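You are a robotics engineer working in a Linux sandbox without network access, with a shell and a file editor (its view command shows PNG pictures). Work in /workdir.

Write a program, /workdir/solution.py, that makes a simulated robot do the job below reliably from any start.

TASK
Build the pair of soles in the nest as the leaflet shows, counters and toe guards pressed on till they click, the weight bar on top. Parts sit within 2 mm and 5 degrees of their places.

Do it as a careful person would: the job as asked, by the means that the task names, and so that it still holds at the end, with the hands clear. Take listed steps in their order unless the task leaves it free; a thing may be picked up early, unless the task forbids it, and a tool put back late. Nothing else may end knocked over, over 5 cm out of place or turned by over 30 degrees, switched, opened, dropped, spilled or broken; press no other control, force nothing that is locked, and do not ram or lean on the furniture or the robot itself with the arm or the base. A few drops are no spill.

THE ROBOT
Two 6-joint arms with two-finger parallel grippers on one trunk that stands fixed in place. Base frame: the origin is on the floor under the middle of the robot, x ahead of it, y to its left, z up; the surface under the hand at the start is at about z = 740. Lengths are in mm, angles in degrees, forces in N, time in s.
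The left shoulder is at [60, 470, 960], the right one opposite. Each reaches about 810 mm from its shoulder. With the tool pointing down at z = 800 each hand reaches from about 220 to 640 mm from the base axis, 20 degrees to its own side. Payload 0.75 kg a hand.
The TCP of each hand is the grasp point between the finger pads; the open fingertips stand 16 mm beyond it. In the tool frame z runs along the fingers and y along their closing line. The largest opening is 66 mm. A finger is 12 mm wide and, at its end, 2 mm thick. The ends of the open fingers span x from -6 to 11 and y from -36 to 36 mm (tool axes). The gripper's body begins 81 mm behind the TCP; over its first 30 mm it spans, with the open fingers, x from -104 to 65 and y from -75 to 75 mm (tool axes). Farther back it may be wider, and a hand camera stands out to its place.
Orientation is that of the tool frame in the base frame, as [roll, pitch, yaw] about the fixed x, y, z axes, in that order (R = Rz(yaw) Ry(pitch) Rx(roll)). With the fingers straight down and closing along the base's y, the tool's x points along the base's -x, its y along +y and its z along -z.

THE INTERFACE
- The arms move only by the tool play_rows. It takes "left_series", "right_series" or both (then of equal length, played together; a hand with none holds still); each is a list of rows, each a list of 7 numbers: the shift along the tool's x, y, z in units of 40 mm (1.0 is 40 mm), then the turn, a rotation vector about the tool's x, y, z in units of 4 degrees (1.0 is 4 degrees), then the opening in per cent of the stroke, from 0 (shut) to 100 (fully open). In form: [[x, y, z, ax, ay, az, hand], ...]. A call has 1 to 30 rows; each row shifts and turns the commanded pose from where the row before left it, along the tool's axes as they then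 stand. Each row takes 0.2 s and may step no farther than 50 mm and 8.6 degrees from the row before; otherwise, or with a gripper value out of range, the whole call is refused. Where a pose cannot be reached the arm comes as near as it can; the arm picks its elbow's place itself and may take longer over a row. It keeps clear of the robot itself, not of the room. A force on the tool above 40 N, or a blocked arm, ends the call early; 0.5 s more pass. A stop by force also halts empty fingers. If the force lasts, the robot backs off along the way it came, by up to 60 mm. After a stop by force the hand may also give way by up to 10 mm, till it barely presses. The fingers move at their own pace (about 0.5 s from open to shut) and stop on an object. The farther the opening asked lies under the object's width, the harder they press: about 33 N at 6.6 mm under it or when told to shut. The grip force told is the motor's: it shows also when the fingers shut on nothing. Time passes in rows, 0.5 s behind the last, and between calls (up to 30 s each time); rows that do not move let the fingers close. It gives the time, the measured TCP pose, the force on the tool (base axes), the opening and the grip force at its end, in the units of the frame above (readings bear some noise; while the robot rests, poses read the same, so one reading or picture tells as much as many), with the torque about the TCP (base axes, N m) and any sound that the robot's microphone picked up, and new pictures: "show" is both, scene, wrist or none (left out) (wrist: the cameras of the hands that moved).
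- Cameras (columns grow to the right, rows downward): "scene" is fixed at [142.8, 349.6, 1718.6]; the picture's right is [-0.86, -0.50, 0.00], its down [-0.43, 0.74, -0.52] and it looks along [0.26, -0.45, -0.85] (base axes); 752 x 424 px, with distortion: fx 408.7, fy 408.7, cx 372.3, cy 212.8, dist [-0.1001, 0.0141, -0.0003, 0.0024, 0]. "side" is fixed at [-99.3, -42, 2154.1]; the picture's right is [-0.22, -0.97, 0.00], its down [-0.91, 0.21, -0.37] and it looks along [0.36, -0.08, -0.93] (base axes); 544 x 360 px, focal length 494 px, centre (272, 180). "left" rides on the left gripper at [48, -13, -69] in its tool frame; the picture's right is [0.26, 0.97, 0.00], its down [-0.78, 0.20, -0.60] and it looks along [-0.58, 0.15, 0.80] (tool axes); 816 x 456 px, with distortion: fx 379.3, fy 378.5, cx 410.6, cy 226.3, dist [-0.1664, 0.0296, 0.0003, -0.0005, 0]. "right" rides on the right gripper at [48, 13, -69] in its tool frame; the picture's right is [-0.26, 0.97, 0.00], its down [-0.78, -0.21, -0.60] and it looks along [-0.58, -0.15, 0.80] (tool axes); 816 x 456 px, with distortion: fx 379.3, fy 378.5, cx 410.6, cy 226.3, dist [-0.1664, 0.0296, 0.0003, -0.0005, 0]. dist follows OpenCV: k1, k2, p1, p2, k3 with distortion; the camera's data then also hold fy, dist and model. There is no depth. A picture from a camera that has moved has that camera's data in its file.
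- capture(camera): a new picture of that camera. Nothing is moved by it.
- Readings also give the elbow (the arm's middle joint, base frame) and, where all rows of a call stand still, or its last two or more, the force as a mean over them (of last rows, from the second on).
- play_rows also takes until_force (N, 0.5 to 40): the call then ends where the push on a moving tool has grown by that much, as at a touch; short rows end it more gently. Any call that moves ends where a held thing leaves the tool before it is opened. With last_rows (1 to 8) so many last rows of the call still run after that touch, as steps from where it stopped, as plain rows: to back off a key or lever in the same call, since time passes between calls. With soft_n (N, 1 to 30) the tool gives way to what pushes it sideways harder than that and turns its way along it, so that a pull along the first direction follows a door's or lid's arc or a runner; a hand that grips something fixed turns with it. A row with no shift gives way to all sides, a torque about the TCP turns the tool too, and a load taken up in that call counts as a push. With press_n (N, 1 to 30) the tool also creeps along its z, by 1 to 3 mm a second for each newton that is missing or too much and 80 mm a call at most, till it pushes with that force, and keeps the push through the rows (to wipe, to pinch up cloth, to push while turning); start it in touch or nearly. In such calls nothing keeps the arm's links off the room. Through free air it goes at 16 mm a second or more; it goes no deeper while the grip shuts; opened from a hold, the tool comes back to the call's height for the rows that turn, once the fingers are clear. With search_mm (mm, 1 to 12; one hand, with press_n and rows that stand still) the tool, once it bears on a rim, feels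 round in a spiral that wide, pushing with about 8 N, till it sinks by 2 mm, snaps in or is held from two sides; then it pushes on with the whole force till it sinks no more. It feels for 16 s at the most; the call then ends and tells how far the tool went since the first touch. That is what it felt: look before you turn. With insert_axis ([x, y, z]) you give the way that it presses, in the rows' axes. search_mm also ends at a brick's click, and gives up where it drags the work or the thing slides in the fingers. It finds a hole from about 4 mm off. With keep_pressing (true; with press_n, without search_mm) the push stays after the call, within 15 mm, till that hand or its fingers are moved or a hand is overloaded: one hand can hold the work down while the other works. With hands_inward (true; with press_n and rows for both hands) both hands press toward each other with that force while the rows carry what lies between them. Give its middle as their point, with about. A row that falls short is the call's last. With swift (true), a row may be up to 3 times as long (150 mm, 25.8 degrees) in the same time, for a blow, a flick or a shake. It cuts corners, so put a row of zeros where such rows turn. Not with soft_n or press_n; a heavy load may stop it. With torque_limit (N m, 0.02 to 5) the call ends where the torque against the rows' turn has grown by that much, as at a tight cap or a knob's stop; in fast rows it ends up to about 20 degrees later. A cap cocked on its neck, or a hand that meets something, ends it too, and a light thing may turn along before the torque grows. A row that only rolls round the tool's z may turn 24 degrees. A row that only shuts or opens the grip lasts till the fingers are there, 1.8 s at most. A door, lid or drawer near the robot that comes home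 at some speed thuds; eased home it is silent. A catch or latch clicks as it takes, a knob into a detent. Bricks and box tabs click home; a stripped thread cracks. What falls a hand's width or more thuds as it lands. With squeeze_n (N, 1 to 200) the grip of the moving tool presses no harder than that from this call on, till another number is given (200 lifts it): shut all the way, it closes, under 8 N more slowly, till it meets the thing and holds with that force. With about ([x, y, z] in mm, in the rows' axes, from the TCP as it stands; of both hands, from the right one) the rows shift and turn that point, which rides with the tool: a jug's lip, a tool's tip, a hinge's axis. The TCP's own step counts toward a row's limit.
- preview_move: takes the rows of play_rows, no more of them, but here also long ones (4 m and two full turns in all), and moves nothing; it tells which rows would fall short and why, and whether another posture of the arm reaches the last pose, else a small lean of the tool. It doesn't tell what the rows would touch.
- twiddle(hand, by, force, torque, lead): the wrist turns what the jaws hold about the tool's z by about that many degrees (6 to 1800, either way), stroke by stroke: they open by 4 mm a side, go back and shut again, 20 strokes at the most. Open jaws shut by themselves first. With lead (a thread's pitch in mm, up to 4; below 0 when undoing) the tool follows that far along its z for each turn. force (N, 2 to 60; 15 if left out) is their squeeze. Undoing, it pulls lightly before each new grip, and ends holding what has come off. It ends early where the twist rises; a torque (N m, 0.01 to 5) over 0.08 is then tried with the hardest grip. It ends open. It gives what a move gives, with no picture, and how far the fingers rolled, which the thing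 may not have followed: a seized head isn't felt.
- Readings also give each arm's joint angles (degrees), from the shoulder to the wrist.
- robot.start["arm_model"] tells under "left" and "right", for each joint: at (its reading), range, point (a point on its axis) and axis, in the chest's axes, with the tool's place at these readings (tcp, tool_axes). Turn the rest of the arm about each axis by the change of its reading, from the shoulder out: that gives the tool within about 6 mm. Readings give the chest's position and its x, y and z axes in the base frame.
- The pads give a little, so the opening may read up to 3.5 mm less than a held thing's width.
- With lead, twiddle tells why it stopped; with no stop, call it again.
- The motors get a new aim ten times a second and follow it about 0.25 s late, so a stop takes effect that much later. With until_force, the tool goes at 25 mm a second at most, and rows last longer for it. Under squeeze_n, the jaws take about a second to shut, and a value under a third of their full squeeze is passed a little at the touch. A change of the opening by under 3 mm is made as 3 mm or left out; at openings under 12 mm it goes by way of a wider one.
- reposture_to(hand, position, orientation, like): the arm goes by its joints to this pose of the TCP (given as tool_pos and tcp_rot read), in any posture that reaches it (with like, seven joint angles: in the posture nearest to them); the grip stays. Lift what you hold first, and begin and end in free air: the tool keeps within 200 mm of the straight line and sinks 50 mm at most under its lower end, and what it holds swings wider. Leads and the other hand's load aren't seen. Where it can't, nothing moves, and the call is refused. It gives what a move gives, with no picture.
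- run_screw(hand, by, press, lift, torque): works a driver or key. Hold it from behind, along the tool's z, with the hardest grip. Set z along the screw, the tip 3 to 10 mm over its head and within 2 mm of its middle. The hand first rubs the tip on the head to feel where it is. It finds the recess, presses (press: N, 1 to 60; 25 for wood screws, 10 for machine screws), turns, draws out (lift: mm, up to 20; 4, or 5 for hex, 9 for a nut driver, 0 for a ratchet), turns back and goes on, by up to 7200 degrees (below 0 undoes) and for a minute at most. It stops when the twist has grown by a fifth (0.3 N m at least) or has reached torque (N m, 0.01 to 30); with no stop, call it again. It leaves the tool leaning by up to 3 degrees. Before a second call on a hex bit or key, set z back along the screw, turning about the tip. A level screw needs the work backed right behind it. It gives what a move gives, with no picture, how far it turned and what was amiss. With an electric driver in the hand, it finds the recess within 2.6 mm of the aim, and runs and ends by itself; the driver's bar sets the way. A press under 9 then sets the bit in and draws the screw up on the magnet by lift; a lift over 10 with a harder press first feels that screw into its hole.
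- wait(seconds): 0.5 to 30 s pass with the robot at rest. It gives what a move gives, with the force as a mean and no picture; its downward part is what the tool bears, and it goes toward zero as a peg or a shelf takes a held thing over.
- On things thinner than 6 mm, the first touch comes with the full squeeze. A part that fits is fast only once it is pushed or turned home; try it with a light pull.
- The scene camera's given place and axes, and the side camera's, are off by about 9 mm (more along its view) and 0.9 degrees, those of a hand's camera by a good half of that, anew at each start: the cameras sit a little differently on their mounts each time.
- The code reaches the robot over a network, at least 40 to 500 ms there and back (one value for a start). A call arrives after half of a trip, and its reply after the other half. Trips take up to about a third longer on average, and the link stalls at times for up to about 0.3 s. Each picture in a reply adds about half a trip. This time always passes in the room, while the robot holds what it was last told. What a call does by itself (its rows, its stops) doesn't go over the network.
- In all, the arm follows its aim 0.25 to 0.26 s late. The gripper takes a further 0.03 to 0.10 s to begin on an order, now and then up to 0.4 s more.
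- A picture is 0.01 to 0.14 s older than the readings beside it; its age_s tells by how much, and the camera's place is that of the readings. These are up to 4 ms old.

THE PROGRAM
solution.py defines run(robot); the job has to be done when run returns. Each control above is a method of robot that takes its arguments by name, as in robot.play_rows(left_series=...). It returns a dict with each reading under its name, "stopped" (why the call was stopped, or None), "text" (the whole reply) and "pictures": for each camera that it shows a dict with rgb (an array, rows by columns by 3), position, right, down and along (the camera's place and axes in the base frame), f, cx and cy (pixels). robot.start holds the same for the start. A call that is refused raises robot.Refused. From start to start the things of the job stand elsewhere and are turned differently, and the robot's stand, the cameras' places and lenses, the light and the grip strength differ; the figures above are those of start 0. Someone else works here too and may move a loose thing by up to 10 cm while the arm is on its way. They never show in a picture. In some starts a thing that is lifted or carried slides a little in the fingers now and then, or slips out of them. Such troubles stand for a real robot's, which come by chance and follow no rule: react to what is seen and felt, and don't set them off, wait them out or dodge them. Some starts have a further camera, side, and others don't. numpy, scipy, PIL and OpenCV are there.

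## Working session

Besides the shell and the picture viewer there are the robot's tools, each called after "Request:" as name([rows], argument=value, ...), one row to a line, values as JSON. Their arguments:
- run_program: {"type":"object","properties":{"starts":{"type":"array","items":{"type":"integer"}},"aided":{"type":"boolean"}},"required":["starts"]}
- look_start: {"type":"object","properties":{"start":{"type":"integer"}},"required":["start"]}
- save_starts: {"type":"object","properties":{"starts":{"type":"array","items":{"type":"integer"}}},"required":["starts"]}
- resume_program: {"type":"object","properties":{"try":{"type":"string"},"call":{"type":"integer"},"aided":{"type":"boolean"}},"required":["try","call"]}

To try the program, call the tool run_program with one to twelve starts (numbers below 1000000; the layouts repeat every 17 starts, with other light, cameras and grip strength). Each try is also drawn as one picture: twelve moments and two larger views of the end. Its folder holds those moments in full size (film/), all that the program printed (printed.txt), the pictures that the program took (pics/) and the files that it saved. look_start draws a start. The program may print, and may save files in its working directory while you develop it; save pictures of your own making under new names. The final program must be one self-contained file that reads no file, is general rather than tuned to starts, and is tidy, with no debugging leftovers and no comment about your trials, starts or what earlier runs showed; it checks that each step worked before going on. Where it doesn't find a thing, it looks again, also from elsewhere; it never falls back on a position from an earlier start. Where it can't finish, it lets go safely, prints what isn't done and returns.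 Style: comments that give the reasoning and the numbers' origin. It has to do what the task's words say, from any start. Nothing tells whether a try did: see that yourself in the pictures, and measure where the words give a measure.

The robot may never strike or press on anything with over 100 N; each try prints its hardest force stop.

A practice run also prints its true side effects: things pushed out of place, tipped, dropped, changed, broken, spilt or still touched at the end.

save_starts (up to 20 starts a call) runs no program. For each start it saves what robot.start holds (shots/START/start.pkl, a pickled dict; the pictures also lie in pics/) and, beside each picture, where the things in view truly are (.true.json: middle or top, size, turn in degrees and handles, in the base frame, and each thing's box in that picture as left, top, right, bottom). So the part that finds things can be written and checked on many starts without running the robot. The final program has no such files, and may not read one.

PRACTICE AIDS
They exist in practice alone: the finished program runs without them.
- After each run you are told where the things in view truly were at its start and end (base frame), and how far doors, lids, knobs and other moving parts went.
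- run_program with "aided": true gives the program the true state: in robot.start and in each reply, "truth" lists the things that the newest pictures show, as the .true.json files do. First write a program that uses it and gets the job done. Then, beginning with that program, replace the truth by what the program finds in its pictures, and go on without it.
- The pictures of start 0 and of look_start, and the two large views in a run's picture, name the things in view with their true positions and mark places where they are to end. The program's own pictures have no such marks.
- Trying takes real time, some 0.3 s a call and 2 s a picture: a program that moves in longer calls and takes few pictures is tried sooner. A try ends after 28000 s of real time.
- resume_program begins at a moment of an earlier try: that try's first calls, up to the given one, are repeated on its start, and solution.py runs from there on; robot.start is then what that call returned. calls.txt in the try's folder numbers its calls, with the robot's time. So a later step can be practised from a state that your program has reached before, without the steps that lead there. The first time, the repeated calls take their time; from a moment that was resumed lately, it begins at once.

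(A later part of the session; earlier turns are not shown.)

```bash
cd /workdir; cat src/j_grasp.py src/k_job.py; cat tmp/logger.py tmp/x3.py tmp/ck.py tmp/t.py tmp/m.py tmp/tx.py
```

```text
# ---------------------------------------------------------------- choosing a grasp

WAIST = (-20.0, -3.4)  # where a right sole is narrowest and its sides are parallel
# Per kind: the fingertips' height over its underside, and how far it sinks below its seat's rim.
# The tips stay 0.7 mm over that rim where they can; a pad or a shank drops the last bit.
HOLD = {'outsole': (4.6, 3.6), 'midsole': (7.0, 6.0), 'shank': (1.2, 4.0),
        'heel cushion': (3.5, 8.0), 'side pad': (3.5, 8.0), 'ball pad': (3.5, 8.0),
        'toe guard': (10.0, 8.0), 'heel counter': (18.0, 8.0), 'insole': (0.7, 0.0),
        'weight bar': (2.0, PIN_HEIGHT - 22)}
PITCHES = (0, 10, -10, 20, -20, 28, -28, 35, -35, 42)  # beyond these the camera comes down on the table
LEEWAY = 11.0  # the fingers open by this much more than the width of what they take


class Grasp:
    """A hand's pose in a thing's frame, the width between the fingers, and a cost."""

    def __init__(self, tips, heading, pitch, width, cost, leeway=LEEWAY):
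        lowest = 6 * abs(np.sin(pitch))  # a leaning finger, 12 mm wide, has one corner lower
        self.hand = raised(hand_pose(tips, heading, pitch), lowest) @ shift(*-TIP)
        self.width, self.opening = width, min(width + leeway, STROKE)
        self.cost = cost + (pitch / (20 * DEG)) ** 2 + 0.5 * (pitch < 0)


def grasps(thing):
    """All ways to take a thing, with the closing line level."""
    kind, z = thing.kind, HOLD[thing.kind][0]
    a, b = thing.shape.outline[:, :2].max(0)
    if kind in WALLS:  # pinched, best at the middle, where it is pressed on most evenly
        along = np.linspace(0.07, 0.93, 11)
        inner, outer = (wall_point(kind, thing.foot, along, across, lambda h: np.minimum(z, h - 8))
                        for across in (0, 1))
        lines = [((p + q) / 2, np.arctan2(*(q - p)[1::-1]) + np.pi / 2, 3.4, 70 * (t - 0.5) ** 2)
                 for p, q, t in zip(inner, outer, along)]
    elif thing.foot:
        width = {'outsole': 51.0, 'midsole': 41.8, 'insole': 40.3}[kind]
        lines = [((WAIST[0], -SIDES[thing.foot] * WAIST[1], z), 0, width, 0)]
    elif kind == 'weight bar':
        lines = [((0, 0, z), np.pi / 2, 2 * a, 0)]
    elif period_of(kind) < 1:
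        lines = [((0, 0, z), heading * DEG, 2 * a, 0) for heading in range(0, 180, 20)]
    else:  # across, or else end to end
        lines = [((0, 0, z), 0, 2 * b, 0), ((0, 0, z), np.pi / 2, 2 * a, 4)]
    if kind == 'shank':  # it may lie in a tight place
        lines += [((x, 0, z), 0, 2 * b, 2 + abs(x) / 8 + (LEEWAY - leeway) / 2, leeway)
                  for x in (-18, -9, 0, 9, 18) for leeway in (LEEWAY, 6)]
    return [Grasp(tips, heading + flip, pitch * DEG, *rest)
            for tips, heading, *rest in lines for flip in (0, np.pi) for pitch in PITCHES]


def turns_of(kind):
    """The turns that leave a thing as it was."""
    step = max(period_of(kind), 30 * DEG)
    return [flat(0, 0, 0, yaw) for yaw in np.arange(0, 2 * np.pi - 0.01, step)]


class Planner:
    """Weighs grasps for one thing against the arms' reach and whatever stands around."""

    def __init__(self, bench, thing):
        self.bench, self.thing, self.grasps = bench, thing, grasps(thing)
        self.heights = heights(bench.others(thing))
        self.near, self.far = grown(self.heights, 2), grown(self.heights, 8)
        known = grown(heights(bench.others()), 4) > TABLE
        self.unknown = grown((~bench.bare & ~known).astype('u1'), 3)

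    def strain(self, arm, hand):
        """The cost of a pose to an arm: infinite out of reach, high near a limit."""
        joints = arm.solve(hand, 4 * DEG)
        if joints is None or arm.solve(raised(hand, TRAVEL + 40 - hand[2, 3]), 4 * DEG) is None:
            return np.inf
        spare = np.minimum(joints - arm.linkage.low, arm.linkage.high - joints).min()
        return (max(0, 1 - spare / (20 * DEG)) * 4
                + max(0, 1 - (joints[2] - arm.linkage.crank) / (60 * DEG)) * 5)

    def crowding(self, arm, hand, opening):
        """The cost of what stands near the hand: infinite if it would be touched."""
        fingers, body = apply(hand, finger_points(opening)), apply(hand, BODY)
        level = np.maximum(fingers[:, 2], fingers[:, 2].min() + 2)
        if ((at_cells(self.heights, fingers) > level).any()
                or (at_cells(self.far, body) > body[:, 2] - 8).any()
                or self.bench.leaflet.touches(np.vstack([body, fingers]), 6)):
            return np.inf
        low = fingers[fingers[:, 2] < TABLE + 14]
        return (5 * (at_cells(self.near, fingers) > level).any()
                + 1.5 * (at_cells(self.far, fingers) > level + 2).any()
                + 3 * at_cells(self.unknown, low).sum() / max(len(low), 1)
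                + 3 * at_cells(self.unknown, body[body[:, 2] < TABLE + 30]).any()
                + 2 * self.bench.leaflet.touches(body, 25))

    def best(self, start, goals):
        """The cheapest (cost, arm, grasp, goal) that takes the thing from start to one of goals."""
        options = []
        for arm, grasp in itertools.product(self.bench.arms.values(), self.grasps):
            first = grasp.cost + self.strain(arm, start @ grasp.hand)
            for k, goal in enumerate(goals if first < np.inf else ()):
                turn = abs(wrap(yaw_of(goal) - yaw_of(start)))
                cost = first + 2 * self.strain(arm, goal @ grasp.hand) + 0.2 * turn
                if cost < np.inf:
                    options.append((cost, arm, grasp, k))
        best = (np.inf, None, None, None)
        for cost, arm, grasp, k in sorted(options, key=lambda option: option[0]):
            if cost >= best[0]:
                break
            cost += self.crowding(arm, start @ grasp.hand, grasp.opening)
            if cost < best[0]:
                cost += self.crowding(arm, goals[k] @ grasp.hand, grasp.opening)
            if cost < best[0]:
                best = (cost, arm, grasp, k)
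        return best

    def free_spots(self):
        """Poses on the bare table where the thing has room, with the fingers, in the arms' middle."""
        taken = grown(((self.heights > TABLE) | (self.unknown > 0)).astype('u1'), 12)
        spots = []
        for x, y, yaw in itertools.product(range(240, 560, 20), range(-400, 401, 20),
                                           np.arange(0, period_of(self.thing.kind), np.pi / 4)):
            pose = flat(x, y, TABLE, yaw)
            if not at_cells(taken, footprint(self.thing, pose)).any():
                spots.append(pose)
        return spots

    def by_way_of_table(self, start, goals=()):
        """The cheapest way to a spot from which the goals are in reach: (cost, arm, grasp, spot)."""
        best = (np.inf, None, None, None)
        if self.best(start, [start])[0] == np.inf:
            return best
        shoulders = np.array([arm.linkage.shoulder[:2] for arm in self.bench.arms.values()])
        if not goals:
            shoulders = shoulders[None, norm(shoulders - start[:2, 3]).argmin()]
        spots = sorted(self.free_spots(), key=lambda pose: max(
            norm(shoulders - pose[:2, 3]).max(), 400) + 0.2 * norm(start[:2, 3] - pose[:2, 3]))
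        for tried, spot in enumerate(spots[:120]):
            if tried >= 16 and best[0] < np.inf:
                break
            cost, arm, grasp, _ = self.best(start, [spot])
            if cost < best[0] and goals:
                cost += self.best(spot, goals)[0]
            if cost < best[0]:
                best = (cost, arm, grasp, spot)
        return best

# ---------------------------------------------------------------- the job

def misfit(pose, goal, points):
    """How far, seen from above, the worst of these points lies from where the goal has it."""
    return norm((apply(pose, points) - apply(goal, points))[:, :2]).max()


def short_of(kind):
    """How far over its seat a part is let go, for the fingertips to clear the rim."""
    tips, depth = HOLD[kind]
    return 0.0 if kind == 'weight bar' else max(0.0, depth + 0.5 - tips)


class Job(Bench):

    def __init__(self, robot):
        super().__init__(robot)
        self.built = {}  # (kind, foot): the part that sits there

    def seat(self, kind, foot):
        """Where a part belongs, going by the part that takes it."""
        if kind == 'weight bar':
            return self.nest.pose @ shift(z=OUTSOLE_FLOOR + 14 + 4)
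        if kind == 'outsole':
            return self.nest.pose @ shift(y=POCKET_Y * SIDES[foot])
        if kind == 'midsole':
            return self.built['outsole', foot].pose @ shift(z=OUTSOLE_FLOOR)
        midsole = self.built['midsole', foot].pose
        if kind in RECESS:
            x, y = RECESS[kind]
            return midsole @ shift(x, -SIDES[foot] * y, 14 - SHAPES[kind].height)
        if kind in WALLS:
            return midsole @ shift(WALLS[kind][0], 0, 10 - OUTSOLE_FLOOR)
        return midsole @ shift(z=14)

    # ---- taking

    def settle(self, arm, goal, points, tolerance, tries=4):
        """Lands again until these points of the hand lie true; each landing corrects the last."""
        for _ in range(tries):
            note('  settle', (arm.hand - goal)[:3, 3], round(misfit(arm.hand, goal, points), 2))
            if misfit(arm.hand, goal, points) < tolerance and abs(arm.hand - goal)[2, 3] < 2:
                return
            arm.land(goal, drop=16)
        note('  settle end', (arm.hand - goal)[:3, 3], round(misfit(arm.hand, goal, points), 2))

    def lower(self, arm, goal):
        """Comes straight down from a landing, 4 mm a row."""
        stop = arm.play(descent=arm.line([goal], 4) + [goal])
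        note('  lower', (arm.hand - goal)[:3, 3], arm.force, stop)
        return stop

    def take(self, thing, arm, grasp):
        top = thing.shape.height - HOLD[thing.kind][0]
        self.go(arm, raised(thing.pose @ grasp.hand, top + 50), grip=grasp.opening, show=True)
        self.map.loosen(thing, spread((1.5, 1.5, 0), (0, 0, 1)))
        before = thing.pose
        picture = self.look(arm)
        note(' view', self.map.support([picture], thing), to_twist(inverse(before) @ thing.pose) / spread(1, 1), picture=picture)
        if self.borne_out(picture, thing) < 0.45:
            self.hunt(thing, thing.pose[:3, 3])
            raise Setback('it is not where it was')
        arm.land(raised(thing.pose @ grasp.hand, top + 7), show=True)
        before = thing.pose
        picture = self.look(arm)
        note(' close', self.map.support([picture], thing), to_twist(inverse(before) @ thing.pose) / spread(1, 1), thing.pose[:3, 3], picture=picture)
        if 0 <= self.borne_out(picture, thing) < 0.35:
            self.hunt(thing, thing.pose[:3, 3])
            raise Setback('it is not where it was')
        goal = thing.pose @ grasp.hand
        self.settle(arm, raised(goal, top + 7), TIP[None], 1.5)
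        self.lower(arm, goal)
        for _ in range(3):
            if (arm.hand - goal)[2, 3] > 0.6:
                arm.trust_reading()
                self.lower(arm, goal)
        held = inverse(arm.hand) @ thing.pose
        arm.play(grip=0, squeeze_n=200 if thing.kind in (*WALLS, 'weight bar', 'shank') else 15)
        note(' grip', arm.opening, grasp.width, arm.reply[arm.side + '_grasp_force'], (arm.hand - goal)[:3, 3], arm.force)
        if not 0.4 * grasp.width < arm.opening < grasp.width + 3:
            arm.play(grip=grasp.opening)
            arm.move(raised(arm.hand, 50))
            raise Setback('the fingers did not find it')
        # The fingers centre it and square it up.
        off = to_twist(held @ grasp.hand) * [1, 0, 1, 0, 1, 0]
        self.map.put(thing, from_twist(off) @ inverse(grasp.hand), spread(0.6, 1.5), arm)
        arm.move(raised(arm.hand, 25))
        note(' lifted', arm.opening, arm.force)
        if arm.opening < grasp.width - 2 and thing.kind not in WALLS:
            thing.shape = thing.shape.squashed(grasp.hand, (arm.opening + 0.3) / grasp.width)

    # ---- setting down

    def hover(self, thing, arm, goal, height):
        """Brings the held thing over its goal, and measures the two against each other."""
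        self.go(arm, raised(goal() @ inverse(thing.value), height), show=True)
        self.map.loosen(thing, spread(0.4, 0.5))
        before, seat = thing.value, goal()
        picture = self.look(arm, 14)
        note(' hover', self.map.support([picture], thing), to_twist(inverse(before) @ thing.value) / spread(1, 1), 'off', to_twist(inverse(goal()) @ thing.pose) / spread(1, 1), arm.opening, picture=picture)
        return picture

    def put(self, thing, arm, grasp, goal, depth, short, method=0):
        self.hover(thing, arm, goal, depth + 15)
        self.hover(thing, arm, goal, depth + 4)
        outline = apply(thing.value, thing.shape.outline)
        if period_of(thing.kind) < 1:
            outline = thing.value[None, :3, 3]
        target = goal() @ inverse(thing.value)

        def off():
            return to_twist(inverse(goal()) @ thing.pose) / spread(1, 1)

        self.settle(arm, raised(target, depth + 3), outline, 1.2, 3)
        self.lower(arm, raised(target, min(short - 0.5, depth - 3)))
        inside = max(short + 0.5, depth - 2.5)
        if off()[2] > inside:
            self.lower(arm, raised(arm.calibration.hand(arm.aim), -2))
        note(' first', off())
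        if depth and off()[2] > inside and method:
            stop = arm.play(descent=[arm.calibration.hand(arm.aim)] * 3, press_n=5, search_mm=3, insert_axis=list(-arm.hand[2, :3]))
            note(' search', off(), arm.force, stop, [l for l in arm.reply['text'].split('\n') if not l.startswith(('left_', 'right_', 'chest'))])
        elif depth:
            for k in range(14):
                if off()[2] <= inside:
                    break
                error = (target - arm.hand)[:2, 3]
                aim = arm.calibration.hand(arm.aim)
                aim = shift(*error * min(2.5, 2 / norm(error))) @ aim @ from_twist(np.r_[0, 0, 0, -arm.hand[2, :3] * 0.6 * off()[5] * DEG])
                arm.play(descent=[aim])
                note('  slide', off(), (aim - target)[:3, 3], arm.force)
        picture = Picture(arm, *arm.snapshot())
        note(' down', off(), arm.opening, picture=picture)
        if thing.kind in WALLS:
            arm.play(descent=[arm.calibration.hand(arm.aim)] * 20, press_n=25, insert_axis=list(-arm.hand[2, :3]))
            note(' press', off(), arm.force, [l for l in arm.reply['text'].split('\n') if not l.startswith(('left_', 'right_', 'chest'))], picture=Picture(arm, *arm.snapshot()))
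        pose = raised(thing.pose, -short)
        arm.play(grip=grasp.opening - 3)
        self.map.put(thing, pose, spread((1, 1, 1.5), (2, 2, 1.5)))
        arm.trust_reading()
        arm.move(raised(arm.hand, 25))
        arm.land(raised(arm.hand, 20), grip=min(STROKE, grasp.opening + 20), show=True)
        picture = self.look(arm)
        note(' after', self.map.support([picture], thing), off(), thing.pose[:3, 3], picture=picture)

    def set_aside(self, thing):
        """Moves a thing that is in the way onto the bare table."""
        _, arm, grasp, spot = Planner(self, thing).by_way_of_table(thing.pose)
        note('aside', thing.name, thing.pose[:3, 3], _, spot is not None and spot[:3, 3])
        if arm is None:
            raise Setback(f'the {thing.name} is in the way')
        self.take(thing, arm, grasp)
        self.put(thing, arm, grasp, lambda: spot, 0, 0)
        self.lay(thing, thing.pose)

    def lying_on(self, base):
        """The loose parts that lie on a thing."""
        top = heights([base])
        return [part for part in self.others(base, self.nest, *self.built.values())
                if part.pose[2, 3] > base.pose[2, 3] + 1.5 - 3 * (base is self.nest)
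                and (at_cells(top, footprint(part, part.pose)) > TABLE).any()]

    def fit_part(self, kind, foot):
        spare = [p for p in self.parts if p.kind == kind and p.foot in (foot, None)
                 and p not in self.built.values()]
        if not any(p in self.map.things for p in spare) and not self.hunt(spare[0]):
            raise Setback('it is nowhere to be seen')
        thing = max((p for p in spare if p in self.map.things),
                    key=lambda p: p.pose[1, 3] * SIDES.get(foot, 0))
        for other in self.lying_on(self.nest) + self.lying_on(thing):
            if other is not thing:
                return self.set_aside(other)
        planner, turns = Planner(self, thing), turns_of(kind)
        goals = [raised(self.seat(kind, foot) @ turn, short_of(kind)) for turn in turns]
        cost, arm, grasp, k = planner.best(thing.pose, goals)
        note(kind, foot, thing.pose[:3, 3], 'cost', cost, arm and arm.side, grasp and np.degrees(np.arcsin(grasp.hand[2, 0])))
        if cost > 10:
            other, *leg = planner.by_way_of_table(thing.pose, goals)
            if other + 6 < cost:
                arm, grasp, spot = leg
                note(' relay', other, arm.side, spot[:3, 3], yaw_of(spot) / DEG)
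                self.take(thing, arm, grasp)
                self.put(thing, arm, grasp, lambda: spot, 0, 0)
                self.lay(thing, thing.pose)
                return
        if arm is None:
            raise Setback('no arm can take it there')
        self.take(thing, arm, grasp)
        self.put(thing, arm, grasp, lambda: self.seat(kind, foot) @ turns[k], HOLD[kind][1],
                 short_of(kind), foot == 'left')
        self.built[kind, foot] = thing

    def build(self):
        for kind, foot in ORDER:
            for _ in range(4):
                if (kind, foot) in self.built or kind != 'outsole' and ('midsole' if kind != 'midsole' else 'outsole', foot or 'left') not in self.built:
                    break
                checkpoint(self)
                try:
                    self.fit_part(kind, foot)
                except Setback as setback:
                    note('SETBACK', setback)
                    if any(t.holder for t in self.map.things):
                        return


def run(robot):
    job = Job(robot)
    job.survey()
    job.build()

import sys,pickle,time,os,traceback,glob,types,io,json
np.set_printoptions(precision=2,suppress=True,linewidth=250)
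cv2.setNumThreads(1)
G={}
class Logged:
    def __init__(s,robot):
        s.r=robot;s.start=robot.start;s.Refused=robot.Refused;s.log=[];s.n=0;s.t=robot.start['time_s']
    def __getattr__(s,name):
        if name.startswith('__') or name=='r': raise AttributeError(name)
        def f(**kw):
            d=getattr(s.r,name)(**kw);s.n+=1;s.t=d.get('time_s',s.t)
            s.log.append((name,kw,{k:(v if k!='pictures' else {c:s.n for c in v}) for k,v in d.items()}))
            for l in d.get('text','').split('\n'):
                if 'sound' in l.lower() or 'heard' in l.lower(): print('   ##',l)
            if d.get('stopped'): print('   ## stopped',d['stopped'])
            return d
        return f
def overlay(W,pic,sc=1,text='',crop=None):
    im=cv2.resize((np.sqrt(np.clip(pic.image,0,255)/255)*255).astype('u1'),None,fx=sc,fy=sc,interpolation=cv2.INTER_CUBIC);cam=W.camera(pic);scene=[(t,cam@W.seen(pic,t)) for t in W.things];lab=pic.draw(cam,scene)
    big=cv2.resize(lab//2,None,fx=sc,fy=sc,interpolation=cv2.INTER_NEAREST)
    for k,t in enumerate(W.things):
        e=pic.edges(cam,scene,lab,k,3);seen=W.seen(pic,t)
        for u,m in zip(project(apply(seen,e.points)),e.misses(seen)): cv2.circle(im,tuple(np.rint((u+.5)*sc-.5).astype(int)),1,(0,255,0) if abs(m)<1 else (255,0,0),-1)
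        if len(e.points)<.5*e.expected or not e.expected:
            cs,_=cv2.findContours((big==k+1).astype('u1'),cv2.RETR_LIST,cv2.CHAIN_APPROX_NONE);cv2.drawContours(im,cs,-1,(255,0,255),1)
    cv2.putText(im,text,(5,20),0,.6,(255,255,0),2)
    return im
def note(*a,picture=None):
    R=G['R'];print('%4d %5.0f'%(R.n,R.t),*[round(float(x),2) if isinstance(x,(float,np.floating)) else x for x in a])
    if picture is not None:
        os.makedirs('o',exist_ok=True);cv2.imwrite('o/%04d.jpg'%R.n,overlay(G['job'].map,picture,1,'%d %s'%(R.n,a[0]))[...,::-1],[1,93])
class _P(pickle.Pickler):
    def persistent_id(s,o):
        if isinstance(o,Logged): return ('robot',)
        if isinstance(o,type) and globals().get(o.__name__) is o: return ('class',o.__name__)
        if isinstance(o,Shape): return next((('shape',k) for k,v in SHAPES.items() if v is o),None)
        if isinstance(o,dict) and 'rgb' in o: return ('none',)
class _U(pickle.Unpickler):
    def persistent_load(s,p):
        return {'robot':lambda:G.get('R'),'class':lambda:globals()[p[1]],'shape':lambda:SHAPES[p[1]],'none':lambda:None}[p[0]]()
def checkpoint(job):
    R=G['R'];os.makedirs('ck',exist_ok=True)
    with open('ck/%04d_%.1f.pkl'%(R.n,R.t),'wb') as f: _P(f).dump(job)
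def restore(R):
    if R.start['time_s']==0: return None
    st=os.getcwd().split('_start')[1].split('_')[0]
    fs=sorted(glob.glob('/workdir/runs/*_start%s*/ck/*_%.1f.pkl'%(st,R.start['time_s'])))
    print('restoring',fs,os.getcwd())
    R.n=int(os.path.basename(fs[-1]).split('_')[0]);job=_U(open(fs[-1],'rb')).load()
    for a in job.arms.values(): a.reply=dict(a.reply,pictures={})
    return job
def run(robot):
    R=G['R']=Logged(robot);sys.stdout=open('out.txt','w',buffering=1);t0=time.process_time()
    try: main(R)
    except Exception: traceback.print_exc(file=sys.stdout);sys.stdout=sys.__stdout__;print(traceback.format_exc()[-600:])
    finally:
        print('cpu',time.process_time()-t0,'sim',R.t)
        pickle.dump(({k:v for k,v in robot.start.items() if k!='pictures'},R.log),open('log.pkl','wb'));sys.stdout=sys.__stdout__
def main(robot):
    job=G['job']=restore(robot)
    if job is None:
        job=G['job']=Job(robot);job.survey()
        for t in job.parts: note(t.name,t.pose[:3,3] if t in job.map.things else 'MISSING')
    job.build()
exec(open('/workdir/tmp/dev.py').read());_ov=overlay;exec(open('/workdir/tmp/logger.py').read())
def load(f): return _U(open(f,'rb')).load()
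exec(open('/workdir/tmp/ck.py').read())
for f in sys.argv[1:]:
  B=load(f) if 'ck' in f else pickle.load(open(f,'rb'));t0=time.time();B.__class__=Job;B.built={};print('\n',f,B.nest.pose[:2,3])
  for t in B.map.things: t.shape=SHAPES[t.name]
  for (kind,foot),t in zip(ORDER,B.parts):
    if t not in B.map.things: print('missing',t.name,end='; ');continue
    for o in B.lying_on(B.nest)+B.lying_on(t):
        c,a,g,spot=Planner(B,o).by_way_of_table(o.pose);print('aside',o.name,'%.0f'%c,a and spot[:2,3],end='; ')
        if a: o.value=spot
    P=Planner(B,t);goals=[B.seat(kind,foot)@T for T in turns_of(kind)]
    c,a,g,k=P.best(t.pose,[raised(x,short_of(kind)) for x in goals]);txt='%s:%.0f'%(kind[:6],c)
    if a: txt+='%s%+.0f'%(a.side[0],np.degrees(np.arcsin(g.hand[2,0])))
    if c>9:
        c2,a,g,spot=P.by_way_of_table(t.pose,[raised(x,short_of(kind)) for x in goals]);txt+='/via %.0f'%c2
        if a is None: txt+=str(t.pose[:3,3].round())
    print(txt,end='; ');old=t.pose;t.value=goals[k or 0];B.built[kind,foot]=t
    B.bare|=grown((heights([NS(shape=t.shape,pose=old)])>TABLE).astype('u1'),15)>0
  print('%.0fs'%(time.time()-t0))
import sys,cv2,numpy as np
# usage: m.py out cols scale rot files...
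out,cols,sc,rot=sys.argv[1],int(sys.argv[2]),float(sys.argv[3]),int(sys.argv[4])
ims=[cv2.imread(f) for f in sys.argv[5:]]
h,w=ims[0].shape[:2]
R=[]
for f,i in zip(sys.argv[5:],ims):
    if rot: i=i[::-1,::-1]
    i=cv2.resize(i,(int(w*sc),int(h*sc)),interpolation=cv2.INTER_CUBIC if sc>1 else cv2.INTER_AREA)
    cv2.putText(i,f.split('/')[-1][:-4],(5,15),0,0.5,(0,255,255),1)
    R.append(i)
while len(R)%cols: R.append(R[0]*0)
cv2.imwrite(out,np.vstack([np.hstack(R[i:i+cols]) for i in range(0,len(R),cols)]))
import pickle,sys
S,L=pickle.load(open(sys.argv[1]+'/log.pkl','rb'));side=sys.argv[2];off=int(sys.argv[5]) if len(sys.argv)>5 else 0
for n in range(int(sys.argv[3]),int(sys.argv[4])+1):
    name,kw,r=L[n-1-off]
    if name=='capture': continue
    print(n,{k:(v if 'series' not in k else len(v)) for k,v in kw.items() if k!='insert_axis'},r[side+'_tool_pos'],r[side+'_tcp_rot'],r[side+'_joint angles'],r[side+'_force'],r[side+'_width'],[l for l in r['text'].split('\n') if not l.startswith(('left_','right_','chest','time_s'))])
```

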